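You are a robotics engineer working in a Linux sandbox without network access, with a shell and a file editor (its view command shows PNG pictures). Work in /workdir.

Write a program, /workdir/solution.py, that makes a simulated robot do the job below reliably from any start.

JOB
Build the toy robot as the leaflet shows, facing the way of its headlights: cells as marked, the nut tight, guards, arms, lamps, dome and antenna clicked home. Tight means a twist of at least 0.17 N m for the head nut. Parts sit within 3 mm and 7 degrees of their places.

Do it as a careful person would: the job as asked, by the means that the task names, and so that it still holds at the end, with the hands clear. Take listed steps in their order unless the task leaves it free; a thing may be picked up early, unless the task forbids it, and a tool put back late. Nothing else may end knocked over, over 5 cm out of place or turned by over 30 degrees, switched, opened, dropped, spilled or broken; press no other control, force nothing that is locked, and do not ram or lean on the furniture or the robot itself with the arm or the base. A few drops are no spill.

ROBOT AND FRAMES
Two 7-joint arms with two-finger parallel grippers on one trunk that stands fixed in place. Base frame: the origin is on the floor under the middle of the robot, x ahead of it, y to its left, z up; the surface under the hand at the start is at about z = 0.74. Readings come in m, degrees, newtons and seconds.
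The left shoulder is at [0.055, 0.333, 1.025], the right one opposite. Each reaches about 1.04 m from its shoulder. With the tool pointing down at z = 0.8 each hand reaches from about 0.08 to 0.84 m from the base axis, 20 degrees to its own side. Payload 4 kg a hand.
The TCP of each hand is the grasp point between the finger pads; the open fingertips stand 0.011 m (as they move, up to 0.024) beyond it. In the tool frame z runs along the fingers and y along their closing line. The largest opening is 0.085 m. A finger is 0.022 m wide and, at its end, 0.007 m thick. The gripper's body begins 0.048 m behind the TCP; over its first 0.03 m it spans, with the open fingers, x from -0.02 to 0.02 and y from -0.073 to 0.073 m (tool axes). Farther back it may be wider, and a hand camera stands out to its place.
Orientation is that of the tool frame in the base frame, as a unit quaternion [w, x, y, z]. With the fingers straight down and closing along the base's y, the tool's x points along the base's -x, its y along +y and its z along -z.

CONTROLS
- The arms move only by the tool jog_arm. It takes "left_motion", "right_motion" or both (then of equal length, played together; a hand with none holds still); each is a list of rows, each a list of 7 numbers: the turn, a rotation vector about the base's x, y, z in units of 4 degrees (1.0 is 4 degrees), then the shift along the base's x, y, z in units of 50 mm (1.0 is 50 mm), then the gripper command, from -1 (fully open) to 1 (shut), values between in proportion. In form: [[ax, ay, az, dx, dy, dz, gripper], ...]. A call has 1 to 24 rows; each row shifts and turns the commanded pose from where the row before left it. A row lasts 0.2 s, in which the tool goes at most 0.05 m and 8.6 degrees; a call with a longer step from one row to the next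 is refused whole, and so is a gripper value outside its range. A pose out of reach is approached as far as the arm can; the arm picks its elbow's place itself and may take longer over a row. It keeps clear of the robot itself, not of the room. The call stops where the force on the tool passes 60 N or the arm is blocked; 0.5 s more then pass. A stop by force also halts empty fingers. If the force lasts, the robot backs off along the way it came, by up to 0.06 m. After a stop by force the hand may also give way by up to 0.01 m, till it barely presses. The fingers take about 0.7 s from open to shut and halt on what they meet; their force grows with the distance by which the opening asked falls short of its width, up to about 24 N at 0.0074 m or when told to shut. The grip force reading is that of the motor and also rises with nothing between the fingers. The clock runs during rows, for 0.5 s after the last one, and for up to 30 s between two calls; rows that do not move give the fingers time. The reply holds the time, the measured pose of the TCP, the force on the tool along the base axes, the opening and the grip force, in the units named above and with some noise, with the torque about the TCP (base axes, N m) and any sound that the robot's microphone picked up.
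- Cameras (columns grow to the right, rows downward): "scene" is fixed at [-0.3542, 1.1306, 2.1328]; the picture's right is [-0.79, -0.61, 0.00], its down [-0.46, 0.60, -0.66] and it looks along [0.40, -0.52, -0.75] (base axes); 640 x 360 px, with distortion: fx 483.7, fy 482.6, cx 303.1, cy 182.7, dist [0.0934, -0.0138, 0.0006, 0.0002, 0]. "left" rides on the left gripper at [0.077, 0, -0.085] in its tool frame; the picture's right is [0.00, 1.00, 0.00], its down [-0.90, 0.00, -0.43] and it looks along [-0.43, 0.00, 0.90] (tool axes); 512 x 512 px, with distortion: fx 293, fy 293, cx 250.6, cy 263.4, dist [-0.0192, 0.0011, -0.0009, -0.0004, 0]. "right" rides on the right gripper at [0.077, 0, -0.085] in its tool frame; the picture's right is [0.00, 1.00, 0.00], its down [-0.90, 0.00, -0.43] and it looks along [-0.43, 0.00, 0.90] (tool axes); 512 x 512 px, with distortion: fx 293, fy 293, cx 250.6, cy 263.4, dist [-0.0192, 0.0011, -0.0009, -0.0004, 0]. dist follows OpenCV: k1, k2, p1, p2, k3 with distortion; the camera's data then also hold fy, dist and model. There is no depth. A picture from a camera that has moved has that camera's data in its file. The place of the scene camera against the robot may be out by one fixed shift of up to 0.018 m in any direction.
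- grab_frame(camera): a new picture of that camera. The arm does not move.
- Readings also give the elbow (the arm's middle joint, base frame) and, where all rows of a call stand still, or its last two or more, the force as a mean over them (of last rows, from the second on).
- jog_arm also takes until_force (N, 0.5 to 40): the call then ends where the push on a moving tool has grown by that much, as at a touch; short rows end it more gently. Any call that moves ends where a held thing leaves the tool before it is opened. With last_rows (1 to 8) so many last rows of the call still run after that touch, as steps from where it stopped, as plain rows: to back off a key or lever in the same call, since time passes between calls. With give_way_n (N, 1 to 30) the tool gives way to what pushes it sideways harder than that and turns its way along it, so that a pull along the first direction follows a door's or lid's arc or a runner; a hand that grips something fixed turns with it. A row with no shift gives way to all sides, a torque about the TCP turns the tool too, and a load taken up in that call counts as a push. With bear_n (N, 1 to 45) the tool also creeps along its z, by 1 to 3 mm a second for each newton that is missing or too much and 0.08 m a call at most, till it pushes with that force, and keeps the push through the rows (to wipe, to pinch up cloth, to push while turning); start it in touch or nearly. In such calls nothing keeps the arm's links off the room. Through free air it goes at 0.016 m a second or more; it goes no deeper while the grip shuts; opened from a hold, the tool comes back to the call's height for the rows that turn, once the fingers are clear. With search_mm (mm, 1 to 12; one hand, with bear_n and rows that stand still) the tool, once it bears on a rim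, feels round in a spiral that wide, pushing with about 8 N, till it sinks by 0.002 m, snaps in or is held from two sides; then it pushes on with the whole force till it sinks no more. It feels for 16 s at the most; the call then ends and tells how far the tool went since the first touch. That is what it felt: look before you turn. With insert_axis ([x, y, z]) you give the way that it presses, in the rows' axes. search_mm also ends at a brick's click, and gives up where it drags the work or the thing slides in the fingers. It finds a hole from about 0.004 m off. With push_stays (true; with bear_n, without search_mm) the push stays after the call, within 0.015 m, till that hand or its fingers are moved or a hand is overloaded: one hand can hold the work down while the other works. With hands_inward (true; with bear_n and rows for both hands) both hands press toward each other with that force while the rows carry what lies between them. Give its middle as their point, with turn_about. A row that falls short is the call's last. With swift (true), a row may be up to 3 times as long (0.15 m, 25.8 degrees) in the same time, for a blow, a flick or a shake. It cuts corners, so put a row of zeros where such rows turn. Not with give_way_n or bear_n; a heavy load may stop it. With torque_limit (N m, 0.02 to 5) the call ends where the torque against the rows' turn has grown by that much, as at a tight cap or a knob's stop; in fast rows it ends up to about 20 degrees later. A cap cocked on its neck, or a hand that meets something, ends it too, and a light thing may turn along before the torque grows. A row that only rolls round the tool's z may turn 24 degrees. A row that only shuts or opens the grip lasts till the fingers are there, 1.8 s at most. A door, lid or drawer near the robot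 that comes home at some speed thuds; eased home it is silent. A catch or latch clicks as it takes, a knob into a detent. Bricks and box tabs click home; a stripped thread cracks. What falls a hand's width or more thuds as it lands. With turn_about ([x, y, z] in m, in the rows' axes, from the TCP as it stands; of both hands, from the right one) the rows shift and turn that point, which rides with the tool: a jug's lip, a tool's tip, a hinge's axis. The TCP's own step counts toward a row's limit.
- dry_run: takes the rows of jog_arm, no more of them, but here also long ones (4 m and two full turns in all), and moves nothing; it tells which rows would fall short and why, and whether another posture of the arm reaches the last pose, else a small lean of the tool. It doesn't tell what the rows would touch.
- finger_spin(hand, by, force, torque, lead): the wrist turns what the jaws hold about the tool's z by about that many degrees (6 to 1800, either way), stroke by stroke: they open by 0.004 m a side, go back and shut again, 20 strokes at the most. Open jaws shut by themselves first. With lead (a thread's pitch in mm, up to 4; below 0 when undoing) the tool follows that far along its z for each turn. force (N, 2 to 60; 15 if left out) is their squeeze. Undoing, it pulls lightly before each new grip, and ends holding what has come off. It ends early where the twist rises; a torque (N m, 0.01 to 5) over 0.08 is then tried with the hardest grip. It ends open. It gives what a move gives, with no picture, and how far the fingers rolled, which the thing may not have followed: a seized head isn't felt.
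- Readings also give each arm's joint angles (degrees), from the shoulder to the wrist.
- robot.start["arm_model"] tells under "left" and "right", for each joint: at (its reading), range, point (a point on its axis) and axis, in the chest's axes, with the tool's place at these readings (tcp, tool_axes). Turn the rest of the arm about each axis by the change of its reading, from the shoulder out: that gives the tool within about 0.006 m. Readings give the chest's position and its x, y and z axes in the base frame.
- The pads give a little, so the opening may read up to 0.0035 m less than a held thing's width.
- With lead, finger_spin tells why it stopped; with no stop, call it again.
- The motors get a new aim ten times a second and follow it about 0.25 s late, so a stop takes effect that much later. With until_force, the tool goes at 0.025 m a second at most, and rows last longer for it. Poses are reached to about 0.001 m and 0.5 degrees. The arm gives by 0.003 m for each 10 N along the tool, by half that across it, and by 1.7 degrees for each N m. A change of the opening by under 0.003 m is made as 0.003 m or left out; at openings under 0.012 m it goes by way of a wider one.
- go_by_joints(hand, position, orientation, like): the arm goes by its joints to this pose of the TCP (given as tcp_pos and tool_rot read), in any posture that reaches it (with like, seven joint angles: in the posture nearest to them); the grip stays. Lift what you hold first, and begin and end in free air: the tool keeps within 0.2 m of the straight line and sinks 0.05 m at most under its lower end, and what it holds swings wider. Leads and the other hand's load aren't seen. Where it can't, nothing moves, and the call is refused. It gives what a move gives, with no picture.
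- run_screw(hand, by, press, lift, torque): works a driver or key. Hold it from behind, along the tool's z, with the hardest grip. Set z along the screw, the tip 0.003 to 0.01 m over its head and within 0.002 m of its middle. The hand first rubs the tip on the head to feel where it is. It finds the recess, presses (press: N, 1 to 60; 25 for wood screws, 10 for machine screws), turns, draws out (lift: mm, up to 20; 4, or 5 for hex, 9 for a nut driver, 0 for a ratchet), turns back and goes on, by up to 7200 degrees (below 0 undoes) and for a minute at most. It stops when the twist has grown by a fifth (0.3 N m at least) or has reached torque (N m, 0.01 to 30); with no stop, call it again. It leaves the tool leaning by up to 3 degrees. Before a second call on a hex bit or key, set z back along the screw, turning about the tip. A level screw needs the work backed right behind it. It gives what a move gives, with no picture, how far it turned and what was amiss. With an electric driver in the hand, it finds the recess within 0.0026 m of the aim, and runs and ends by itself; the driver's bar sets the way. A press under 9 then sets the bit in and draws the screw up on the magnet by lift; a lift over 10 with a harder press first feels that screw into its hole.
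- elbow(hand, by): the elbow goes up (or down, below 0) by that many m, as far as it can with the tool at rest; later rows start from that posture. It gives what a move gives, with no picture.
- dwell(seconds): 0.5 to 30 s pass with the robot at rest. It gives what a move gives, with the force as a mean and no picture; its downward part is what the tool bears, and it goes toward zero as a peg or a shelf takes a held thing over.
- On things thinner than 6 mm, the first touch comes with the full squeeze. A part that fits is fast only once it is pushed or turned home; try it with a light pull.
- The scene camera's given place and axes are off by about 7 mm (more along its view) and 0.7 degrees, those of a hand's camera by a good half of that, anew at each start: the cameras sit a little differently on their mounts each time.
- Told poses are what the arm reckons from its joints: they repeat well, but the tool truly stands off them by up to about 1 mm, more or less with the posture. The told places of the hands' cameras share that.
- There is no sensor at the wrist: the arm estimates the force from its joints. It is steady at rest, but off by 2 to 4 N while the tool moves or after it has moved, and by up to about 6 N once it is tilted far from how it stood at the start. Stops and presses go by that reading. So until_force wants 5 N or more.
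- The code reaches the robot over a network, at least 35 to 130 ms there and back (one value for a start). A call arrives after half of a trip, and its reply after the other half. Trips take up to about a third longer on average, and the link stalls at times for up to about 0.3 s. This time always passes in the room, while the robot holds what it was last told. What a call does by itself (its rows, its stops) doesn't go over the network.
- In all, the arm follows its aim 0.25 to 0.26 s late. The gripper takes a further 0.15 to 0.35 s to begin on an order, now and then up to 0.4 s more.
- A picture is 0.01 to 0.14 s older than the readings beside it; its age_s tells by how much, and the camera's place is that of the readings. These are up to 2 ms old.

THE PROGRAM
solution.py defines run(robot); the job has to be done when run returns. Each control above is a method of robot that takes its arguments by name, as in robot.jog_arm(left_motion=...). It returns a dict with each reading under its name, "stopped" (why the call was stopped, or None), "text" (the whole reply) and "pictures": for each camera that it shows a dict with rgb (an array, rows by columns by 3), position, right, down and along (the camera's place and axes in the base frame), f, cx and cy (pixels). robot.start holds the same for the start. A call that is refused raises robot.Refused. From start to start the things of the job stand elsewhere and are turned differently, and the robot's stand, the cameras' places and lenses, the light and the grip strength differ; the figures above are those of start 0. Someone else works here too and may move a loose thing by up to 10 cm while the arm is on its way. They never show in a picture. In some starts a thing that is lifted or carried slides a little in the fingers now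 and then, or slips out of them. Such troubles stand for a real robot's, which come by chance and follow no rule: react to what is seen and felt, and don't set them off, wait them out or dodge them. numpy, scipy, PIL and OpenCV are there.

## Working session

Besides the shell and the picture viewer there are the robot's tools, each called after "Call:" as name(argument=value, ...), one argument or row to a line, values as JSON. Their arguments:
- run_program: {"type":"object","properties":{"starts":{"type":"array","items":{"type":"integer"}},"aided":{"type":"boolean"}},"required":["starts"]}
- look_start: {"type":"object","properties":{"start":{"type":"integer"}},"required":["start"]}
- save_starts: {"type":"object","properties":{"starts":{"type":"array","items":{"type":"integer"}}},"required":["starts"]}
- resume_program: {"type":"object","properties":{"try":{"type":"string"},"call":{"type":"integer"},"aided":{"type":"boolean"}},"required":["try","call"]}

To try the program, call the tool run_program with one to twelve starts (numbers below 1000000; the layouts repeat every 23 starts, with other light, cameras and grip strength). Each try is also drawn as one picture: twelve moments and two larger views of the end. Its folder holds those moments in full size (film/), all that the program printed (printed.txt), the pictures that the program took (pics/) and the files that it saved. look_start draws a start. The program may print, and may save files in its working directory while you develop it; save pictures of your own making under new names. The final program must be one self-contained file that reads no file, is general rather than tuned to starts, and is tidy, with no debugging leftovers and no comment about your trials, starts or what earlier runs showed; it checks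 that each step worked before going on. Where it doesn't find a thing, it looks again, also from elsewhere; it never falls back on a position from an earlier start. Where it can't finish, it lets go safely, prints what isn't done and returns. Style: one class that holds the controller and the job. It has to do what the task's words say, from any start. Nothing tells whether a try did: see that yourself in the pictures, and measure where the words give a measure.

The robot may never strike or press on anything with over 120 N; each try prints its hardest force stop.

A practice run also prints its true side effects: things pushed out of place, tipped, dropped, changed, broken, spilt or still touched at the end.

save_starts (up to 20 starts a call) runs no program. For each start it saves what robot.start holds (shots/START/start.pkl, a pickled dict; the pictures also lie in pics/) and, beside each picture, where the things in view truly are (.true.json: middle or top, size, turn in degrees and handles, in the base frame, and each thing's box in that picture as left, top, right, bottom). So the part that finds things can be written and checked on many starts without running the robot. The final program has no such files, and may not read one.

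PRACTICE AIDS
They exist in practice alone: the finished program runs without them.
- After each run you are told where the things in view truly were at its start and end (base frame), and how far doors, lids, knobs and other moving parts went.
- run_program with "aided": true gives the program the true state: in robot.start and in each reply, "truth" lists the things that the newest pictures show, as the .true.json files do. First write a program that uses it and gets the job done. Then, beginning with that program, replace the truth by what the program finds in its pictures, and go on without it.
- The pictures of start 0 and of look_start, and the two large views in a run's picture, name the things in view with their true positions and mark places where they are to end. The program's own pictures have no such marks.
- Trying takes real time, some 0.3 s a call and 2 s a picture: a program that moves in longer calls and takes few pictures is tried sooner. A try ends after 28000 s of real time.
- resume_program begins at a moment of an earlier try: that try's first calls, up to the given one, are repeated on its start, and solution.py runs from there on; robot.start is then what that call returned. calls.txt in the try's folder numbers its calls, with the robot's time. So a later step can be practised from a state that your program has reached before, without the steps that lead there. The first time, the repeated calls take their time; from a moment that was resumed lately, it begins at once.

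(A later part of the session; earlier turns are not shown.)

```bash
cd /workdir; cat src/i_room.py
```

```text
# ---------------------------------------------------------------- room for the arms

RELIEF_STEP, RELIEF_LOW, RELIEF_SIZE = 1.5 * MM, np.array([-0.05, -0.8]), (760, 1150)
MARGINS = ((1.5, 0.8), (4.5, 1.8), (9.0, 2.5), (18.0, 6.0))
FINGER_FINES, BODY_FINES = (np.inf, 0.7, 0.2, 0.0), (np.inf, np.inf, 0.8, 0.3)
PARKS = {"left": pose((0.40, 0.57, 1.09), downward(-150)), "right": pose((0.44, -0.30, 1.09), downward(180))}
VIAS = np.array([pose((x, y, z), downward(180)) for x in (0.3, 0.42, 0.56) for y in np.arange(-0.25, 0.56, 0.16) for z in (0.96, 1.1)])


def relief_cells(points):
    cells = ((points[..., :2] - RELIEF_LOW.astype(np.float32)) / RELIEF_STEP + 0.5).astype(np.int32)
    return np.ravel_multi_index((cells[..., 0], cells[..., 1]), RELIEF_SIZE, mode="clip")


def room_round(mat, bodies, joints, **rules):
    """The height of all that stands about, once for each margin (sideways, upwards) of the hand and once for the
    arm's links, and the places of the two arms. The rules are the floor under which a hand doesn't travel, the spots
    that are barred to a hand, and whether a hand is laden, and so has to keep away from the bench's edge."""
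    heights = np.full(RELIEF_SIZE, TABLE_TOP, np.float32)
    pixels = lambda corners: np.int32((moved(mat, np.c_[corners, np.zeros(4)])[:, 1::-1] - RELIEF_LOW[::-1]) / RELIEF_STEP + 0.5)
    wall = oblong(1.5, 0.5) - (0, 0.5 - BENCH[0, 1])
    cv2.fillConvexPoly(heights, pixels(oblong(*MAT_HALF) * MM), MAT_TOP)
    cv2.fillConvexPoly(heights, pixels(wall), 2.0)
    points = np.concatenate([moved(T, shape.cloud) for shape, T in bodies])
    np.maximum.at(heights.reshape(-1), relief_cells(points), points[:, 2].astype(np.float32))
    disc = lambda radius: cv2.getStructuringElement(cv2.MORPH_ELLIPSE, (2 * round(radius * MM / RELIEF_STEP) + 1,) * 2)
    links = cv2.fillConvexPoly(cv2.dilate(heights, np.ones_like(disc(55))) + 0.055, pixels(wall + (0, 0.11)), 2.0)
    return Record(layers=[cv2.dilate(heights, disc(sideways)) + upwards * MM for sideways, upwards in MARGINS], links=links,
                  mat=mat, arms={hand: skeleton(hand, joints[hand])[0] for hand in HANDS}, **rules)


def strain(room, hand, joints):
    """How awkward postures are; infinite where the arm may not go."""
    points = skeleton(hand, np.nan_to_num(joints))
    spare = np.minimum(joints - JOINT_LOW, JOINT_HIGH - joints) - (0, 0, 0, 3, 0, 4, 0)
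    allowed = (spare.min(1) > 2) & (points[:, 4, 1] < 0.62) & (points[:, 4, 2] > 1.12) & (points[:, 7, 0] > 0.17)
    allowed &= np.all(points[:, 2:7, 2] > room.links.take(relief_cells(points[:, 2:7])), axis=1)
    allowed &= cdist(points.reshape(-1, 3), room.arms[OTHER[hand]]).reshape(len(points), -1).min(1) > 0.16
    cramped = np.sum(np.maximum(1 - spare / (30, 30, 30, 20, 30, 18, 40), 0) ** 2, axis=1)
    wrist = 3 * np.maximum(1 - np.abs(joints[:, 5]) / 30, 0) ** 2 + 2 * np.maximum(1 - spare[:, 5] / 9, 0) ** 2
    return np.where(allowed, cramped + wrist, np.inf)


def reach_cost(room, hand, tools):
    return strain(room, hand, postures(hand, tools))


def hand_boxes(narrow, wide):
    """Boxes (x, y, z ranges in mm, the side of +y) that hold the fingers, and the rest, between two openings."""
    near, far, tip = narrow / MM / 2, wide / MM / 2, finger_tip(narrow) / MM
    fingers = [((-11, 11), (near, far + 6.7), (tip - 37.5, tip)), ((-9, 9), (far + 6, far + 13), (tip - 38, tip - 6))]
    body = [((-19, 19), (near, far + 18), (tip - 60, tip - 38)), ((-14, 14), (far + 18, far + 31), (-60, tip - 44)),
            ((-20, 20), (0, 40), (-98, -48)), ((-14, 14), (40, max(62, far + 31)), (-95, -57)),
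            ((-37, 37), (0, 30), (-180, -95)), ((-55, -37), (0, 15), (-120, -79)), ((37, 97), (0, 15), (-115, -80)),
            ((0, 80), (0, 47), (-158, -135)), ((-44, 44), (0, 44), (-350, -180))]
    return np.array(fingers), np.array(body)


def box_points(boxes, spacings):
    """Points all over the boxes and their mirror images."""
    points = []
    for box, spacing in zip(boxes, spacings):
        grid = np.stack(np.meshgrid(*[np.linspace(*ends, int(np.ptp(ends) / spacing) + 2) for ends in box]), -1).reshape(-1, 3)
        points.append(grid[np.any((grid[..., None] == box) & (box != 0), axis=(1, 2))])
    points = np.concatenate(points)
    return np.float32(np.r_[points, points * (1, -1, 1)] * MM)


@functools.cache
def hand_probes(narrow, wide):
    """Point sets of the hand with their fines; the first sets are few, to refuse most poses quickly."""
    fingers, body = hand_boxes(narrow, wide)
    fingers, body = box_points(fingers, (6, 8)), box_points(body, (13, 14, 14, 14, 16, 14, 14, 18, 32))
    return [(fingers[::7], FINGER_FINES[:1]), (body[::11], BODY_FINES[:2]), (fingers, FINGER_FINES), (body, BODY_FINES)]


def hand_points(*widths):
    """Points of the hand for the openings that span the given ones."""
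    return np.concatenate([points for points, _ in hand_probes(round(min(widths), 3), round(max(widths), 3))[2:]])


def crowding(room, probes, tools):
    """The fines for tool poses that come near to something; infinite where they touch it."""
    cost = np.zeros(len(tools))
    for points, fines in probes:
        alive = np.flatnonzero(np.isfinite(cost))
        for chunk in np.array_split(alive, 1 + len(alive) * len(points) // 200000):
            world = moved(np.float32(tools[chunk]), points)
            cells = relief_cells(world)
            for heights, fine in zip(room.layers, fines):
                cost[chunk] += np.where(np.any(world[..., 2] < heights.take(cells), axis=1), fine, 0)
    return cost


def unobstructed(room, points, tools):
    """Whether points that ride with the tool keep a wide margin at each of its poses, and stay over the floor."""
    world = moved(np.float32(tools), np.float32(points))
    return np.all(world[..., 2] > np.maximum(room.layers[-1].take(relief_cells(world)), room.floor) + 6 * MM, axis=1)


def brink(room, places):
    """The fines for carrying something to places near the bench's edge."""
    return room.laden * np.maximum(1.5 - 12 * inland(room.mat, places), 0)


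def exits(room, hand, tool, points, widest):
    """Poses in the open that lie in a straight line from a tool pose, with their costs; the cheapest first. Upwards
    and backwards the tool may right itself, and brush what it is beside already; no line meets anything else."""
    righting, shares = offset(aligning(tool[:3, 2], -UP), np.eye(4))[3:], np.linspace(0, 1, 25)
    ways = [np.r_[0.24 * direction, part * righting] for direction in (UP, -tool[:3, 2]) for part in (0, 1)]
    ways += [np.r_[0.24 * slope(yaw, descent), 0, 0, 0] for yaw in range(0, 360, 45) for descent in (-55, -15)]
    options = []
    for k, way in enumerate(ways):
        line = np.array([nudged(tool, share * way) for share in shares])
        fines, reach = crowding(room, [(points, (4, 0.4, 0.05))], line), reach_cost(room, hand, line)
        meets = np.cumsum(fines >= 4) > np.cumsum(np.cumprod(fines >= 4) * ((shares == 0) | (k < 4)))
        cost = np.cumsum(fines + 0.03 + 0.3 * np.isinf(reach)) + 0.2 * (k > 0) + np.where(shares > 0, reach, min(reach[0], 2))
        cost += brink(room, line[:, :3, 3])
        free = np.flatnonzero(unobstructed(room, widest, line) & np.isfinite(cost) & ~meets & (shares >= 0.16 * (k > 0)))
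        options += [(cost[i], line[i]) for i in free[:1 if k else None:5]]
    return sorted(options, key=lambda option: option[0])[:8]


def route(room, hand, joints, start, goal, loads):
    """Legs of tool poses: out into the open, across, and in to the goal; None if there is no way. The loads are
    the points that ride with the tool on these three stretches."""
    outs, backs = exits(room, hand, start, *loads[:2]), exits(room, hand, goal, loads[2], loads[1])
    if not outs or not backs:
        return None
    vias = postures(hand, VIAS)
    vias[:, 6] = (joints[6] + postures(hand, goal)[0, 6]) / 2
    vias = vias[np.isfinite(strain(room, hand, vias))]
    nodes = np.nan_to_num(np.r_[[follow(hand, joints, between(start, tool, 0.03))[-1] for _, tool in outs],
                                postures(hand, [tool for _, tool in backs]), vias[unobstructed(room, loads[1], forward(hand, vias)[0])]])
    places = forward(hand, nodes)[0][:, :3, 3]
    weights = cdist(places, places) + cdist(nodes, nodes, "chebyshev") / 300 + 0.2 + 0.5 * brink(room, places)
    tolls = np.add.outer([cost for cost, _ in outs], [cost for cost, _ in backs])

    @functools.cache
    def leg(first, last):
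        tools = sweep(hand, nodes[first], nodes[last])
        if unobstructed(room, loads[1][::2], tools).all():
            track = follow(hand, nodes[first], tools)
            if np.isfinite(strain(room, hand, track)[min(4, len(track) - 1):]).all() and np.abs(track[-1] - nodes[last]).max() < 100:
                return list(tools)
        weights[first, last] = np.inf
        return None

    for _ in range(400):
        lengths, before = dijkstra(weights, indices=range(len(outs)), return_predecessors=True)
        totals = lengths[:, len(outs):len(outs) + len(backs)] + tolls
        if np.isinf(totals.min()):
            break
        out, back = np.unravel_index(np.argmin(totals), totals.shape)
        chain = [len(outs) + back]
        while chain[0] != out:
            chain.insert(0, before[out, chain[0]])
        legs = [leg(first, last) for first, last in zip(chain, chain[1:])]
        if all(legs):
            return [between(start, outs[out][1], 0.014), *legs, between(backs[back][1], goal, 0.012)]
    return None


def hidden(room, tools, points):
    """Whether something stands between points and the camera at tool poses."""
    lines = points[..., None, :] + np.linspace(0.1, 0.9, 17)[:, None] * ((tools @ MOUNT)[..., :3, 3] - points)[..., None, :]
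    return np.any(lines[..., 2] < room.layers[0].take(relief_cells(lines)), axis=-1)


def viewpoints(room, hand, point, distance, directions):
    """Tool poses that show a point from a distance, and what they cost; best when seen along one of the directions."""
    tools = downward(*np.reshape(np.meshgrid(np.arange(0, 360, 15), (0, 12, 24, 36)), (2, -1)))
    sights = (tools @ turn(1, 8) @ MOUNT)[:, :3, 2]
    tools[:, :3, 3] = point - distance * sights - tools[:, :3, :3] @ MOUNT[:3, 3]
    astray = angle(sights[:, None], np.reshape(directions, (-1, 3))).min(1)
    return tools, np.where(unobstructed(room, hand_points(0.085), tools), reach_cost(room, hand, tools) + (astray / 20) ** 2, np.inf)


# ---------------------------------------------------------------- ways to hold a part

def pinch(axis, width, spans, cost=0.0, middle=0.0):
    """Pads that close along an axis on a patch, given by its ranges (mm) along the two other axes."""
    ranges = [*spans[:axis], (middle, middle), *spans[axis:]]
    patch = np.stack(np.meshgrid(*[np.linspace(*ends, int(np.ptp(ends) / 2) + 1) for ends in ranges]), -1).reshape(-1, 3)
    frame = shift(patch.mean(0) * MM) @ (turn(2, 90), np.eye(4), turn(0, 90))[axis]
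    return Record(frame=frame, width=width * MM, patch=moved(inverse(frame), patch * MM), cost=cost)


def rolled(grip, degrees, width, cost):
    """A pinch turned about the part's x axis."""
    return Record(frame=grip.frame @ turn(0, degrees), width=width * MM, patch=grip.patch, cost=cost)


ROUGH = 1.5  # the cost of a pinch that is only good for moving a part on the mat
BELLOWS, FLANKS = pinch(1, 16.9, ((13, 52), (10.6, 10.6))), pinch(1, 23, ((-26, 26), (0, 13)))
LAMP = [pinch(1, 14.4, ((0, 0), (0, 12))), pinch(2, 19.3, ((-4, 4), (-4, 4)), ROUGH, 9.65)]
PINCHES = {
    "guard": [FLANKS, pinch(2, 13, ((-24, 24), (-11, 11)), ROUGH, 6.5)] + [rolled(FLANKS, a, 25.9, ROUGH) for a in (-20, 20)],
    "cell": [pinch(2, 50, ((-9, 9), (-9, 9))), pinch(1, 25.6, ((0, 0), (-23, 23)), ROUGH)],
    "cover": [pinch(0, 66, ((-38, 38), (0, 21))), pinch(2, 34, ((-14, 14), (-14, 14)), ROUGH, 17)],
    "waist ring": [pinch(1, 45.5, ((0, 0), (0, 18))), pinch(2, 17.8, ((-16, 16), (-16, 16)), ROUGH, 8.9)],
    "torso": [pinch(0, 46, ((-34, 34), (51, 68))), pinch(2, 68, ((-22, 22), (-36, 36)), ROUGH, 34)],
    "backpack": [pinch(1, 36, ((-6, 6), (0, 50))), pinch(0, 29, ((-14, 14), (0, 50)), ROUGH, 4.5)],
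    "panel": [pinch(1, 52, ((-2, 2), (38, 54))), pinch(1, 52, ((-2, 2), (4, 22)), ROUGH)],
    "neck ring": [pinch(1, 33.4, ((0, 0), (0, 12))), pinch(2, 12, ((-12, 12), (-12, 12)), ROUGH, 6)],
    "head": [pinch(0, 46, ((-22, 22), (0, 38))), pinch(2, 43.8, ((-12, 12), (-12, 12)), ROUGH, 21.9)],
    "nut": [pinch(1, 24.6, ((0, 0), (4, 17))), pinch(2, 17.3, ((-6, 6), (-6, 6)), ROUGH, 8.65)],
    "arm": [BELLOWS, pinch(1, 17.8, ((54, 73), (1, 10)), 0.8)] + [rolled(BELLOWS, a, 16.9, 1.2) for a in (-90, -68, -45, -22, 22, 45, 68)],
    "claw": [pinch(1, 18, ((-9, 6), (0, 12))), pinch(1, 32, ((22, 22), (0, 12)), ROUGH), pinch(2, 12, ((-9, 30), (-9, 9)), ROUGH, 6),
             pinch(0, 45.3, ((-2, 2), (0, 12)), ROUGH, 13.65)],
    "antenna": [pinch(1, 13.5, ((0, 0), (12, 28))), pinch(1, 10, ((0, 0), (85, 89)), 0.8)],
    "dome": [pinch(1, 41.6, ((0, 0), (0, 21)))],
    "green lamp": LAMP, "red lamp": LAMP}


def openings(width):
    """A roomy and a tight opening of the fingers round a part."""
    return min(width + 11 * MM, 0.085), max(width + 5.5 * MM, 13 * MM)


@functools.cache
def holds(name, index):
    """Tool poses in a part's frame for one of its pinches, and their costs."""
    grip, shape = PINCHES[name][index], SHAPES[name]
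    tip = finger_tip(grip.width)
    fingers, body = hand_boxes(grip.width + 0.6 * MM, grip.width + 2 * MM)
    boxes = np.r_[fingers + [(-1.5, 1.5), (0, 0), (0, 1.5)], body[:7] + [(-4, 4), (-3, 4), (-4, 4)]] * MM
    cloud = shape.cloud[::1 + len(shape.cloud) // 1200]
    tools, costs = [], []
    pitches, flips = range(0, 360, 9), (0, 180)
    if KINDS[name].spins == ROUND:
        pitches, flips = ((0, 7.5), flips) if abs(grip.frame[2, 1]) > 0.5 else (pitches, (0,))
    for pitch, flip in itertools.product(pitches, flips):
        spun = turn(1, pitch) @ turn(2, flip)
        patch = moved(spun.T, grip.patch)[:, ::2]
        step = max(2 * MM, np.ptp(patch[:, 0]) / 14)
        across = step * np.arange(np.ceil((patch[:, 0].min() - 6 * MM) / step), (patch[:, 0].max() + 6 * MM) / step)
        deep = np.arange(patch[:, 1].min() + 3.2 * MM, min(patch[:, 1].max() + 5 * MM, patch[:, 1].min() + 45 * MM), 1.5 * MM)
        tips = np.stack(np.meshgrid(across, deep), -1).reshape(-1, 2)
        inside = np.abs(patch - tips[:, None] + (0, 18.75 * MM))
        cover = np.clip(np.min((11 * MM, 18.75 * MM) - inside, axis=2) / (3.5 * MM), 0, 1)
        size = cover.sum(1) * (2 if np.ptp(grip.patch, axis=0)[::2].min() < 5 * MM else 0.3)
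        tips, cover, size = tips[size > 3], cover[size > 3], size[size > 3]
        centre = cover @ patch / cover.sum(1, keepdims=True)
        lever = np.linalg.norm(centre - moved(inverse(grip.frame @ spun), shape.middle)[::2], axis=1)
        cost = grip.cost + 8 / size + lever / (40 * MM) + (np.abs(centre[:, 0] - tips[:, 0]) / (9 * MM)) ** 2
        if name == "arm":
            cost += 2 * (inverse(grip.frame @ spun)[0, 3] < tips[:, 0])  # the fingers would hide its socket
        if name == "panel":
            cost += spun[0, 0] < -0.3  # the camera would see only its back
        local = moved(inverse(grip.frame @ spun), cloud)
        places = np.c_[tips[:, 0], np.zeros(len(tips)), tips[:, 1] - tip]
        for box in boxes:
            points = local[(np.abs(local[:, 1]) > box[1, 0]) & (np.abs(local[:, 1]) < box[1, 1])]
            x, z = (points[:, k] - places[:, k:k + 1] for k in (0, 2))
            cost[np.any((x > box[0, 0]) & (x < box[0, 1]) & (z > box[2, 0]) & (z < box[2, 1]), axis=1)] = np.inf
        tools += [grip.frame @ spun @ shift(place) for place in places[cost < 4.5]]
        costs += list(cost[cost < 4.5])
    return np.reshape(tools, (-1, 4, 4)), np.array(costs)


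def alike(kind, T):
    """The poses in which a part looks as it does at T; a round one has one with a level y axis."""
    spins = kind.spins
    start = np.degrees(np.arctan2(T[2, 1], T[2, 0])) if spins == ROUND and abs(T[2, 2]) < 0.998 else 0
    return T @ turn(2, start + np.arange(spins) * 360 / spins)


def nearest_alike(kind, T, reference):
    """Of the poses in which a part looks as it does at T, the one nearest to a reference."""
    roll, pitch = heading(inverse(T) @ reference), 360 / kind.spins
    return T @ turn(2, roll if kind.spins == ROUND else pitch * round(roll / pitch))


def backed_off(tool, distance):
    """The tool moved along the direction nearest to up in which open fingers slide off what they held."""
    along = UP - 0.15 * tool[:3, 2] * (abs(tool[2, 1]) > 0.7)
    return shift(distance * unit(along - tool[:3, 1] * (along @ tool[:3, 1]))) @ tool


def lean_cost(up_in_tool):
    lean = np.degrees(np.arccos(np.clip(-up_in_tool, -1, 1)))
    return np.where(lean < 93, 0.35 * np.minimum(lean / 30, (lean / 30) ** 2), np.inf)


def station_costs(room, tools, width, opening, rise):
    """For each hand, the cost of standing at each tool pose and of coming down to it from a height."""
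    flat = tools.reshape(-1, 4, 4)
    cost = lean_cost(flat[:, 2, 2])
    alive = np.flatnonzero(np.isfinite(cost))
    cost[alive] += crowding(room, hand_probes(width, opening), flat[alive])
    alive = np.flatnonzero(np.isfinite(cost))
    costs = np.full((len(HANDS), len(flat)), np.inf)
    for k, hand in enumerate(HANDS if len(alive) else ()):
        costs[k, alive] = cost[alive] + sum(reach_cost(room, hand, shift(up * UP) @ flat[alive]) for up in (0, rise))
    for hand, spot in room.barred:
        costs[HANDS.index(hand)] += 2 * (np.linalg.norm(flat[:, :2, 3] - spot, axis=1) < 0.08)
    return costs.reshape((len(HANDS),) + tools.shape[:-2])


def best_move(part, room, T, goals, fines, rise, exact=None, hands=HANDS):
    """The cheapest way to take a part at T and leave it at one of the goals, which have fines. Holds like those
    that have failed on it cost more. An exact move needs a sure pinch, and one along its axis for the nut; an
    inexact one leaves the sure pinch free."""
    def costs_at(tools, width, rise):
        costs = station_costs(room, tools, width, openings(width)[1], rise)
        costs[[hand not in hands for hand in HANDS]] = np.inf
        for hand, failed in part.shunned:
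            costs[HANDS.index(hand)] += np.exp(-np.sum((tools[..., :3, :3] - failed[:3, :3]) ** 2, axis=(2, 3)) / 0.3)
        return costs

    kind, starts, best = part.kind, alike(part.kind, T), Record(cost=np.inf)
    for index, grip in enumerate(PINCHES[kind.name]):
        if exact == (grip.cost == ROUGH):
            continue
        tools, costs = holds(kind.name, index)
        bound = costs + sum(lean_cost((tools[:, :3, 2] @ places[:, 2, :3].T).min(1)) for places in (starts, goals))
        if exact and kind.name == "nut":
            bound[(tools[:, 2, 2] > -0.999) | (np.abs(tools[:, 0, 3]) > 0.1 * MM)] = np.inf
        for batch in np.array_split(np.argsort(bound), 1 + len(bound) * len(goals) // 1500):
            batch = batch[bound[batch] < min(best.cost - 0.25, 99)]
            put = costs_at(goals @ tools[batch, None], grip.width, rise) + fines - fines.min()
            if exact and kind.name == "antenna":
                put += 1.5 * hidden(room, goals @ tools[batch, None], goals[:, :3, 3] + rise * UP)
            batch, put = batch[np.isfinite(put).any((0, 2))], put[:, np.isfinite(put).any((0, 2))]
            get = costs_at(starts @ tools[batch, None], grip.width, 0.06)
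            total = costs[batch] + get.min(2) + put.min(2)
            if total.min(initial=np.inf) < best.cost:
                k, g = np.unravel_index(np.argmin(total), total.shape)
                best = Record(cost=total[k, g], hand=HANDS[k], width=grip.width, hold=tools[batch[g]],
                              start=starts[np.argmin(get[k, g])], goal=np.argmin(put[k, g]))
    best.cost += fines.min()
    if np.isfinite(best.cost):
        best.goal, (roomy, tight) = goals[best.goal], openings(best.width)
        crowds = [crowding(room, hand_probes(best.width, w), (best.start @ best.hold)[None])[0] for w in (roomy, tight)]
        best.opening = roomy if crowds[0] <= crowds[1] + 0.3 else tight
    return best


def meetings(taker):
    """The poses in which the panel is held out to a hand, which can't take it from the top while it lies flat."""
    return shift(0.5, 0.03, 1.02) @ turn(1, -25) @ turn(2, 90 * SIDE[taker]) @ turn(1, 45) @ turn(2, np.array([0, 180]))


def free_spot(room):
    """A roomy place on the mat that both hands reach well."""
    on_mat = cv2.distanceTransform(np.uint8(np.abs(room.layers[0] - MAT_TOP) < 3 * MM), cv2.DIST_L2, 3)[::4, ::4] * RELIEF_STEP
    space = cv2.distanceTransform(np.uint8(room.layers[0] < MAT_TOP + 3 * MM), cv2.DIST_L2, 3)[::4, ::4] * RELIEF_STEP
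    xy = RELIEF_LOW + RELIEF_STEP * np.moveaxis(np.indices(RELIEF_SIZE)[:, ::4, ::4], 0, -1)
    merit = 3 * np.minimum(on_mat, 0.05) + np.minimum(space, 0.11) - 0.15 * np.linalg.norm(xy - (0.42, 0.05), axis=-1)
    return np.r_[xy[np.unravel_index(np.argmax(merit), merit.shape)], MAT_TOP]


def rights_itself(shape, rest, axis, degrees):
    """Whether a part that is tipped from a rest about one of its axes falls back into it."""
    R = (rest @ turn(axis, np.array([degrees, degrees + 6 * np.sign(degrees)])))[:, 2, :3]
    return np.diff(np.max(R @ (shape.middle - shape.corners).T, axis=1))[0] > 0


def landings(kind, sides, spot, price):
    """Sets of poses in which a part may be let go to rest on one of the sides at a spot, and their fines, which
    include the price of that rest; level ones come first, then tipped ones."""
    for side in sides:
        if kind.name in HOMES and np.ptp(kind.shape.corners @ side[2, :3]) > 0.02:
            continue
        count = 1 if kind.spins == ROUND and abs(side[2, 2]) > 0.5 else 6
        rests = [standing(kind.shape, turn(2, 360 * k / count) @ side, spot) for k in range(count)]
        rests = [(rest, fine) for rest, fine in zip(rests, map(price, rests)) if np.isfinite(fine)]
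        for degrees in (0, 18, 30, 42) if rests else ():
            tips = [turn(axis, a) for axis in (0, 1) for a in (-degrees, degrees) if rights_itself(kind.shape, side, axis, a)]
            options = [(shift(drop * UP) @ standing(kind.shape, variant @ tip, spot), fine + drop / (6 * MM))
                       for rest, fine in rests for variant in (alike(kind, rest)[::2] if kind.spins == ROUND else [rest])
                       for tip in (tips if degrees else [np.eye(4)]) for drop in (0, 3 * MM, 7 * MM)]
            if options:
                yield tuple(map(np.array, zip(*options)))


def side_of(T):
    """The side on which a part at T lies."""
    return min(SIDES, key=lambda side: angle(side[2, :3], T[2, :3]))


def best_stopover(part, room, spot, upright, direct, onward):
    """The cheapest way to set a part down on its upright side at a spot, from where the onward cost is less than the
    direct one; if it can't be stood so, it is brought a step nearer to that."""
    kind, side = part.kind, side_of(part.T)
    choices = [landings(kind, [upright], spot, lambda rest: cost if (cost := onward(rest)) < direct - 1.5 else np.inf)]
    if side is not upright and np.isinf(direct):
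        sides = SIDES[1:2] if kind.spins == ROUND else SIDES[1:5] if side is SIDES[5] else [side] + SIDES[1:5]
        choices.append(landings(kind, sides, spot, lambda rest: min(onward(rest), 8)))
    for goals, fines in itertools.chain(*choices):
        move = best_move(part, room, part.T, goals, fines, 0.06)
        if np.isfinite(move.cost):
            return move
    return Record(cost=np.inf)


def best_press(room, top):
    """The hand and the tool pose in which the shut fingers press best on the origin of a level frame, with their
    tip or with one of its long edges."""
    leans, slides = np.reshape(np.meshgrid((0, -15, 15, -28, 28, -36, 36, -45, 45), (0, -4, 4, -8, 8, -11, 11)), (2, -1))
    contacts = [turn(0, lean) @ shift(slide * MM, -6 * MM * np.sign(lean), -finger_tip(0)) for lean, slide in zip(leans, slides)]
    tools = top @ downward(np.arange(0, 360, 15))[:, None] @ contacts
    costs = station_costs(room, shift(5 * MM * UP) @ tools, 0.0, 0.0, 0.04) + np.abs(leans) / 40 + (slides / 10) ** 2
    k, *best = np.unravel_index(np.argmin(costs), costs.shape)
    return Record(cost=costs.min(), hand=HANDS[k], tool=tools[tuple(best)])


def way_out(room, mat, points):
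    """The short level shift that takes the points of a hemmed-in part best away from what stands round it."""
    ways = [way for way in np.c_[circle(14 * MM, 12), np.zeros(12)] if inland(mat, points.mean(0) + 1.6 * way) > 0]
    rises = lambda way: [heights.take(relief_cells(points + way)) - points[:, 2].min() - 6.5 * MM for heights in room.layers]
    return min(ways, key=lambda way: np.clip(rises(way), 0, 0.01).sum())


# ---------------------------------------------------------------- the leaflet's steps

def fitting(label, name, parent, place, depth, proud=2.5, click=0, slide=0, drop=0, gate=(0, 0), tip=0):
    """A part's seat on its parent, how deep it goes in and how proud of the seat it may stop (mm); at what height to
    press for its click, or if it sticks as it slides; how far it may fall into the seat; from where it must come."""
    swings = name == "arm"
    return Record(label=label, kind=KINDS[name], parent=parent, seat=shift(np.multiply(place, MM)) @ turn(1, tip),
                  depth=depth * MM, proud=proud * MM, click=click > 0, top=(click + slide) * MM,
                  drops=np.unique(np.linspace(0, drop, 4)) * MM, gate=np.r_[gate, 0] * MM, swings=swings,
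                  hover=(depth + 18 + np.hypot(*gate) + 25 * swings) * MM)


STEPS = [
    fitting("left guard", "guard", "base", (0, 57, 40), 8, 4, click=13),
    fitting("right guard", "guard", "base", (0, -57, 40), 8, 4, click=13),
    fitting("right cell", "cell", "base", (0, -23, 41), 12, drop=6, tip=90),
    fitting("left cell", "cell", "base", (0, 23, 41), 12, drop=6, tip=-90),
    fitting("cover", "cover", "base", (0, 0, 40), 178),
    fitting("waist ring", "waist ring", "base", (0, 0, 74), 144),
    fitting("torso", "torso", "base", (0, 0, 92), 126, drop=9),
    fitting("backpack", "backpack", "torso", (-42.5, 0, 12.5), 38, slide=50, gate=(-5, 0)),
    fitting("panel", "panel", "torso", (25.5, 0, 12), 38, slide=54.3, drop=24, gate=(5, 0)),
    fitting("neck ring", "neck ring", "base", (0, 0, 160), 58),
    fitting("head", "head", "base", (0, 0, 172), 46),
    fitting("nut", "nut", "head", (0, 0, 38), 8, 9),
    fitting("left arm", "arm", "torso", (0, 52, 44), 14, 8, click=22, gate=(0, 10)),
    fitting("right arm", "arm", "torso", (0, -52, 44), 14, 8, click=22, gate=(0, -10)),
    fitting("left claw", "claw", "left arm", (64.2, 0, 10), 13),
    fitting("right claw", "claw", "right arm", (64.2, 0, 10), 13),
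    fitting("green lamp", "green lamp", "head", (0, 37, 23.2), 8, 4.5, click=19.3),
    fitting("red lamp", "red lamp", "head", (0, -37, 23.2), 8, 4.5, click=19.3),
    fitting("dome", "dome", "head", (0, 0, 38), 18, 5, click=34),
    fitting("antenna", "antenna", "backpack", (0, 0, 37), 11.5, 5, click=93)]


def seats(step, parent):
    """The poses in which a part may be let go at its step, and their fines."""
    return (np.concatenate([shift(drop * UP) @ alike(step.kind, parent @ step.seat) for drop in step.drops]),
            np.repeat(step.drops, step.kind.spins) / (12 * MM))
```

```bash
cd /workdir; cat src/d_shapes.py; cat src/g_fit.py
```

```text
PANEL_SLOT, ANTENNA_BLOCK, MAT_HALF = (-105, 160), (-70, -385), (140, 430)


# Each part is drawn as it sits on the finished robot: x to the front, z up, its foot at z = 0.

def bore(radius, bottom, top):
    """The darkness in a narrow hole."""
    return turned("hole", (radius, bottom + 0.1), (radius, top - 0.1), count=12)


def base_pieces():
    deck, bay_y = 40, 23
    bay = oblong(25.75, 13.4)
    hull = oblong(55, 45, 6)
    half = np.concatenate([hull[:10], [(-55, 0), (55, 0)]]) - (0, bay_y)
    side = placed(shift(0, bay_y, 0), stack("grey", (half, 8), (half, deck), (bay, deck), (bay, 28)))
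    side += block("grey", (-30, 30), (45, 68), (36, deck))
    rib = (15, 3.9)
    side += placed(shift(0, 57, 0), stack("grey", (oblong(*rib), deck), (oblong(*rib), 46.4),
                                             (oblong(rib[0] - 1, rib[1] - 1), 46.4 + 1.5)))
    track = oblong(64, 18, 17.99, 7) + (0, 18)
    side += placed(turn(0, 90), prism("black", track, -67.8, -46.4))
    for x in (-45, -15, 15, 45):
        side += placed(shift(x, 67.8, 18) @ turn(0, -90), turned("gold", (13, 0), (13, 0.4), count=16))
    side += placed(shift(55, 26, 25) @ turn(1, 90), turned("glass", *cap(8, 0, 5.8, 3), count=16))
    marks = []
    for s in (1, -1):
        bar = prism("black", oblong(1.95, 8), deck, deck + 0.1)
        cross = prism("red", oblong(1.95, 8), deck, deck + 0.1) + prism("red", oblong(8, 1.95), deck, deck + 0.1)
        marks += placed(shift(41 * s, bay_y * s, 0), bar) + placed(shift(41 * s, -bay_y * s, 0), cross)
    square = oblong(5, 5)
    mast = stack("steel", (square, deck), (square, 206.5), (0.75 * square, 208))
    return mirrored(side) + marks + mast + turned("steel", (3, 208), (3, 218), count=12)


def guard_pieces():
    outline = np.array([(-60, 0), (60, 0), (60, 3), (25, 13), (-25, 13), (-60, 3)])
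    return placed(turn(0, 90), prism("red", outline, -11.5, 11.5))


def cell_pieces():
    """The cell stands about its middle, its plus end up."""
    r = 12.8
    pieces = turned("navy", (r, -25), (r, 9.7)) + turned("cream", (r, 9.7), (r, 23))
    return pieces + turned("steel", (3.3, 23), (3.3, 25), count=12)


def cover_pieces():
    hole, wall, inside = oblong(5.4, 5.4), oblong(33, 43, 5), oblong(31, 41, 3)
    boss = circle(19.8)
    return stack("blue", (hole, 19), (inside, 19), (inside, 0), (wall, 0), (wall, 21), (boss, 21),
                 (boss, 34), (hole, 34), hollow=True)


def waist_pieces():
    r, hole = 22.75, 7.5
    return turned("black", (hole, 0), (r, 0), (r, 17.8), (hole, 17.8), hollow=True, count=32)


def torso_pieces():
    hole, wall = oblong(5.4, 5.4), oblong(23, 39, 5.3)
    top, shelf = 68, 43.8
    side = block("blue", (-11.8, 11.8), (39, 63), (34.8, shelf))
    peg = oblong(4.5, 4.5)
    side += placed(shift(0, 52, 0), stack("grey", (peg, shelf), (peg, 56.2), (0.75 * peg, 56.2 + 2)))
    side += prism("gold", np.array([(17.8, 28), (-4.8, 28 + 7), (-4.8, 28 - 7)]), top, top + 0.1)
    front = [(26.7, 30), 23.2, (8.5, 50)]
    back = [(18.4, 22), 15, (8.5, 50)]
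    for s, (wall_y, lip_y, zs) in ((1, front), (-1, back)):
        side += block("blue", (s * 23, s * 30.8), wall_y, zs)
        side += block("blue", (s * 28, s * 30.8), (lip_y, wall_y[0]), zs)
        side += block("blue", (s * 23, s * 30.8), (0, wall_y[0]), (zs[0], zs[0] + 3))
    return stack("blue", (hole, 0), (wall, 0), (wall, top), (hole, top), hollow=True) + mirrored(side)


def panel_pieces():
    face = placed(shift(2, 0, 0), block("black", (0, 0.1), (-18.5, 18.5), (32.5, 46)))
    for y, material in ((-12.8, "red"), (0, "gold"), (12.8, "green")):
        face += placed(shift(2, y, 23) @ turn(1, 90), turned(material, (4.8, 0), (4.8, 0.1), count=14))
    return block("cream", (-2, 2), (-26, 26), (0, 54.3)) + face


def backpack_pieces():
    """The origin is under the antenna's socket; the flange is ahead."""
    top = 50
    pieces = prism("gold", oblong(10, 18, 4), 0, top)
    return pieces + block("gold", (10, 15), (-13.5, 13.5), (0, top)) + block("gold", (15, 19), (-18, 18), (0, top))


def neck_pieces():
    r, hole = 16.7, 7.5
    return turned("brass", (hole, 0), (r, 0), (r, 12), (hole, 12), hollow=True, count=32)


def head_pieces():
    hole, wall = oblong(5.4, 5.4), oblong(23, 27, 5)
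    top, rim, ear = 37.9, 43.8, 23.2
    pieces = stack("grey", (hole, 0), (wall, 0), (wall, top), (hole, top), hollow=True)
    pieces += turned("grey", (14.4, top), (17.3, top), (17.3, rim), (14.4, rim), hollow=True)
    side = block("grey", (-8.8, 8.8), (27, 45), (14, ear))
    side += placed(shift(0, 36.9, 0), turned("steel", (2.6, ear), (2.6, 31.2), count=12))
    side += block("gold", (23, 23 + 0.2), (4, 17.5), (19.5, 30))
    return pieces + mirrored(side) + block("black", (23, 23 + 0.1), (-22.8, 22.8), (4, 34))


def nut_pieces():
    r, step = 12.3, 3.2
    return turned("brass", (8.7, 0), (8.7, step), (r, step), (r, 17.3)) + bore(3, -0.2, 17.5)


def arm_pieces():
    """The origin is under the shoulder's socket."""
    hole, cube, peg = oblong(4.3, 4.3), oblong(12.1, 11, 3.2), oblong(3.45, 3.45)
    pieces = stack("grey", (hole, 14), (hole, 0), (cube, 0), (cube, 21.3))
    pieces += placed(shift(0, 0, 10.5) @ turn(1, 90), turned("black", (8.3, 12.1), (8.3, 53.3), count=16))
    pieces += block("grey", (53.3, 73.1), (-8.8, 8.8), (0.5, 10))
    return pieces + placed(shift(64.3, 0, 0), stack("grey", (peg, 10), (peg, 21.2), (0.7 * peg, 23.2)))


def claw_pieces():
    """The origin is under its square hole."""
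    hole, wall, top = oblong(3.7, 3.7), oblong(9, 9) + (0, 0), 12
    section = np.array([(8.9, 0, 0), (8.9, 0, top), (16, 0, top), (16, 0, 0)])
    ring = skin([moved(shift(22.3, 0, 0) @ turn(2, a), section) for a in np.linspace(29, 360 - 29, 21)], "red")
    return stack("red", (hole, 0), (wall, 0), (wall, top), (hole, top), hollow=True) + ring


def antenna_pieces():
    pieces = turned("steel", (2.8, 1.5), (2.8, 13), count=12)
    pieces += turned("black", (6.75, 13), (6.75, 29), (2.3, 32.2), count=16)
    ball = [(5 * np.sin(a), 88 - 5 * np.cos(a)) for a in np.linspace(0.3, 3.0, 7)]
    return pieces + turned("steel", (2, 32.2), (2, 88 - 4), count=12) + turned("red", *ball, count=12)


def dome_pieces():
    return turned("orange", (18.5, 22), (18.5, 0), (20.8, 0), *cap(20.8, 21, 13), count=32)


def lamp_pieces(colour):
    return turned(colour, (7.15, 0), *cap(7.15, 12.4, 6.9, 4), count=16) + bore(2.9, -0.2, 9)


def leaflet_pieces():
    """The card leans back from its foot, which runs along y; it is tiled, as a face can't be drawn in part."""
    tiles = [block("cream", (0, 2), (y, y + 110), (z, z + 100)) for y in range(-220, 220, 110) for z in range(0, 300, 100)]
    return placed(turn(1, 25), sum(tiles, []))


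def stand_pieces():
    """What is fixed on the mat: the panel's slot, the antenna's block and the cells' cradles."""
    slot = stack("wood", *[(o + PANEL_SLOT, z) for o, z in ((oblong(7.5, 32), 0), (oblong(7.5, 32), 14),
                                                             (oblong(2.7, 27), 14), (oblong(2.7, 27), 0.1))])
    cradles = [block("wood", (x - 1.5, x + 1.5), (y - 10, y + 10), (0, 4))[0] for x in (-113, -88) for y in (273, 368)]
    return slot + cradles + prism("wood", oblong(9, 9) + ANTENNA_BLOCK, 0, 11)


def finger_pieces(opening):
    """The hand in its tool frame; only the faces of the pads are drawn exactly."""
    gap, tip = opening / MM / 2 - 0.3, finger_tip(opening) / MM
    face = oblong(11, 18.75, 2.5, 3) + (0, tip - 18.75)
    pad = placed(turn(0, 90), prism("black", face, -gap - 0.2, -gap) + prism("hand", face, -gap - 6.9, -gap - 0.2))
    back = block("hand", (-9, 9), (gap + 5, gap + 14), (tip - 40, tip - 5))
    links = skin([np.c_[oblong(21, w) + (0, y), np.full(4, z)] for w, y, z in
                  ((32, 44, -90), (16.5, gap + 18.5, tip - 48), (9.7, gap + 10.3, tip - 37))], "hand")
    return mirrored(pad + back + links) + block("hand", (-20, 20), (-40, 40), (-90, -46))


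def finger_tip(opening):
    """How far the finger tips stand beyond the TCP."""
    return -0.0329 + np.sqrt(0.05715 ** 2 - (opening / 2 - 0.005) ** 2)


SHAPES = {name: mesh(pieces) for name, pieces in {
    "base": base_pieces(), "guard": guard_pieces(), "cell": cell_pieces(), "cover": cover_pieces(),
    "waist ring": waist_pieces(), "torso": torso_pieces(), "panel": panel_pieces(),
    "backpack": backpack_pieces(), "neck ring": neck_pieces(), "head": head_pieces(), "nut": nut_pieces(),
    "arm": arm_pieces(), "claw": claw_pieces(), "antenna": antenna_pieces(), "dome": dome_pieces(),
    "red lamp": lamp_pieces("red"), "green lamp": lamp_pieces("green")}.items()}
MAT = mesh(block("mat", (-140, 140), (-430, 430), (-8, 0)), 40)
LEAFLET, STANDS = mesh(leaflet_pieces(), 12), mesh(stand_pieces())
LEAFLET_FOOT = mesh(block("other", (-10, 210), (-232, 232), (0, 9)), 12)


# ---------------------------------------------------------------- fitting shapes to edges

PLAY = np.array([1, 1, 1, 2, 2, 2])  # a camera's shift (m) and turn (rad) for each metre of its slack


def bystanders(view, shape, T, bodies):
    """Those of the bodies, and the fingers, that may hide a shape or lie right behind it."""
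    eye = view.camera[:3, 3]
    centre = moved(T, shape.centre) - eye
    spread = lambda radius, to: np.degrees(np.arcsin(min(1.0, radius / np.linalg.norm(to))))
    near = []
    for other, place in list(bodies) + [(view.fingers, view.tool)]:
        to = moved(place, other.centre) - eye
        if other is not shape or place is not T:
            if angle(centre, to) < spread(shape.radius, centre) + spread(other.radius, to):
                near.append((other, place))
    return near


def edge_places(view, edge, pixels, reach):
    """Where the picture has an edge across from each outline point, and how far to trust it."""
    steps = np.arange(-reach - 2.5, reach + 2.6, 0.5)
    along = edge.normal[:, ::-1] * (1, -1)
    grid = pixels[:, None] + steps[:, None] * edge.normal[:, None]
    profile = sum(cv2.remap(view.image, (grid + k * along[:, None]).astype(np.float32), None, cv2.INTER_CUBIC,
                            borderMode=cv2.BORDER_REPLICATE).astype(np.float32) for k in (-1, 0, 1)) / 3
    slope = np.linalg.norm(profile[:, 6:-2] - profile[:, 2:-6], axis=2) / 2
    low, here, high = slope[:, :-2], slope[:, 1:-1], slope[:, 2:]
    first, second = (colour_index(view, side) for side in (profile[:, :-10], profile[:, 10:]))
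    a, b = edge.materials[:, :1], edge.materials[:, 1:]
    suits = COLOUR_FITS[first, a] * COLOUR_FITS[second, b]
    suits = suits * np.where(a == b, 0.5, 1 - 0.8 * np.maximum(COLOUR_FITS[first, b] * (b > 0), COLOUR_FITS[second, a] * (a > 0)))
    merit = (here >= low) & (here >= high)
    merit = merit * here ** 2 / (here ** 2 + 36) * (0.05 + suits)
    rows = np.arange(len(pixels))
    best = rows, np.argmax(merit * here ** 0.25 * np.exp(-0.5 * (steps[5:-5] / reach) ** 2), axis=1)
    shifts = steps[5:-5][best[1]] + 0.25 * (low - high)[best] / np.minimum((low - 2 * here + high)[best], -1e-6)
    return pixels + np.clip(shifts, -reach - 1, reach + 1)[:, None] * edge.normal, np.minimum(1.0, 2.5 * merit[best])


def sighting(view, shape, T, bodies, reach):
    """The outline of a shape in a view, matched to the picture's edges."""
    size = view.focal[0] * shape.radius / np.linalg.norm(moved(T, shape.centre) - view.camera[:3, 3])
    edge = outline(view, shape, T, bystanders(view, shape, T, bodies), np.clip(size / 25, 1.2, 3.5))
    if edge is not None:
        edge.found, edge.trust = edge_places(view, edge, project(view, moved(T, edge.points))[0], reach)
    return edge


def misses(view, edge, T):
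    """By how many pixels the picture's edges lie off an outline, and how that changes with the pose of the shape,
    with the play of the camera, and with a swelling of the shape."""
    world = moved(T, edge.points)
    pixels, depth = project(view, world)
    slope = np.c_[edge.normal * view.focal, -np.sum(edge.normal * (pixels - view.centre), axis=1)]
    slope = slope / depth[:, None] @ view.camera[:3, :3].T
    camera = np.c_[slope, np.cross(world - view.camera[:3, 3], slope)] * view.slack * PLAY
    swelling = 0.2 * np.diff(np.int8(edge.materials == 0), axis=1)
    miss = np.sum((edge.found - pixels) * edge.normal, axis=1) - swelling[:, 0] * view.play[6]
    return miss, np.c_[slope, np.cross(world - T[:3, 3], slope), camera, swelling]


def evidence(view, edge, T, reach):
    """Normal equations for nudging T, and the change of the view's play that goes with a nudge."""
    miss, J = misses(view, edge, T)
    weight = edge.trust * np.where(edge.plain, 1.0, 0.4) / (1 + (miss / (0.2 + 0.3 * reach)) ** 2) ** 2
    weight = weight / (0.4 ** 2 * (1 + weight.sum() / 120))
    H, b = J.T @ (J * weight[:, None]), J.T @ (weight * miss)
    coupled = np.linalg.solve(H[6:, 6:] + np.eye(7), np.c_[H[6:, :6], b[6:] - view.play])
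    return H[:6, :6] - H[:6, 6:] @ coupled[:, :6], b[:6] - H[:6, 6:] @ coupled[:, 6], coupled


def support(view, edge, T):
    """The log odds that the picture shows an outline; how many of its points show, and how many should."""
    miss = misses(view, edge, T)[0]
    crease = edge.materials[:, 0] == edge.materials[:, 1]
    faint = np.where(crease | ~edge.plain, 0.6, 0.2)
    odds = np.log(faint + (1 - faint) * edge.trust * 5 * np.exp(-0.5 * (miss / 0.6) ** 2))
    weight = np.where(crease, 0.3, 1.0)
    return (odds.sum() * edge.spacing / 2.5 - view.play @ view.play / 2,
            weight @ (np.minimum(1, 2 * edge.trust) * (np.abs(miss) < 1.2)), weight.sum())


def certainty(metres, degrees, frame=None, lever=np.zeros(3)):
    """The information matrix of spreads along, and about, the axes of a frame at the end of a lever."""
    spread = np.r_[np.broadcast_to(metres, 3), np.radians(np.broadcast_to(degrees, 3))]
    carried = np.eye(6)
    carried[:3, 3:] = np.cross(np.eye(3), lever).T
    carried = carried if frame is None else np.kron(np.eye(2), frame[:3, :3].T) @ carried
    return carried.T @ np.diag(spread ** -2.0) @ carried


def fit(shape, guess, prior, views, bodies, reaches=(5, 3, 2, 1.5), start=None):
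    """The pose near the guess that suits the views, with their support and the share of its outline that they match.
    It comes with copies of the views whose cameras have taken up their slack."""
    T, views = guess if start is None else start, [Record(**vars(view)) for view in views]
    for reach in reaches:
        edges = [(view, edge) for view in views if (edge := sighting(view, shape, T, bodies, reach)) is not None]
        for _ in range(3):
            terms = [evidence(view, edge, T, reach) for view, edge in edges]
            H = prior + sum(term[0] for term in terms)
            step = np.linalg.solve(H, prior @ offset(guess, T) + sum(term[1] for term in terms))
            T = nudged(T, step)
            for (view, _), (_, _, coupled) in zip(edges, terms):
                change = coupled @ np.r_[-step, 1]
                view.play, view.camera = view.play + change, nudged(view.camera, -change[:6] * view.slack * PLAY)
    odds, shown, seen = sum((np.array(support(view, edge, T)) for view, edge in edges), np.zeros(3))
    return Record(T=T, information=H, views=views, support=odds, seen=seen, match=shown / max(seen, 1))


def calibrate(views, landmarks, reaches):
    """Corrects the views and the landmarks: for each hand, its camera's mount and the bias of its readings."""
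    hands = {hand: 12 * i for i, hand in enumerate(HANDS)}
    first = 12 * len(HANDS)
    prior = linalg.block_diag(*[certainty(4 * MM, 0.6), certainty(0.6 * MM, 1e-3)] * len(HANDS), *[m.prior for m in landmarks])
    guesses = [mark.T for mark in landmarks]
    mounts = {view.hand: inverse(view.tool) @ view.camera for view in views}
    biases = {view.hand: nudged(np.eye(4), offset(view.tool, view.told)) for view in views}
    for reach in reaches:
        bodies = [(mark.shape, mark.T) for mark in landmarks]
        pairs = [(view, k, sighting(view, *body, bodies, reach)) for view in views for k, body in enumerate(bodies)]
        pairs += [(view, None, sighting(view, view.fingers, view.tool, [], reach)) for view in views]
        for _ in range(3):
            H, b = prior, prior @ np.concatenate(
                [np.r_[offset(MOUNT, mounts[hand]), offset(np.eye(4), biases[hand])] for hand in HANDS]
                + [offset(guess, mark.T) for guess, mark in zip(guesses, landmarks)])
            for view, k, edge in pairs:
                if edge is None:
                    continue
                T = view.tool if k is None else landmarks[k].T
                more_H, more_b, _ = evidence(view, edge, T, reach)
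                link, carried = np.zeros((6, len(b))), np.eye(6)
                carried[:3, 3:] = np.cross(T[:3, 3] - view.camera[:3, 3], np.eye(3))
                link[:, hands[view.hand]:][:, :6] = -carried @ np.kron(np.eye(2), view.tool[:3, :3])
                if k is not None:
                    link[:3, hands[view.hand] + 6:][:, :3] = -np.eye(3)
                    link[:, first + 6 * k:][:, :6] = np.eye(6)
                H, b = H + link.T @ more_H @ link, b + link.T @ more_b
            steps = iter(np.linalg.solve(H, b).reshape(-1, 6))
            for hand in HANDS:
                mounts[hand], biases[hand] = nudged(mounts[hand], next(steps)), nudged(biases[hand], next(steps))
            for mark in landmarks:
                mark.T = nudged(mark.T, next(steps))
            for view in views:
                view.tool = shift(biases[view.hand][:3, 3]) @ view.told
                view.camera = view.tool @ mounts[view.hand]
    return mounts, {hand: bias[:3, 3] for hand, bias in biases.items()}
```

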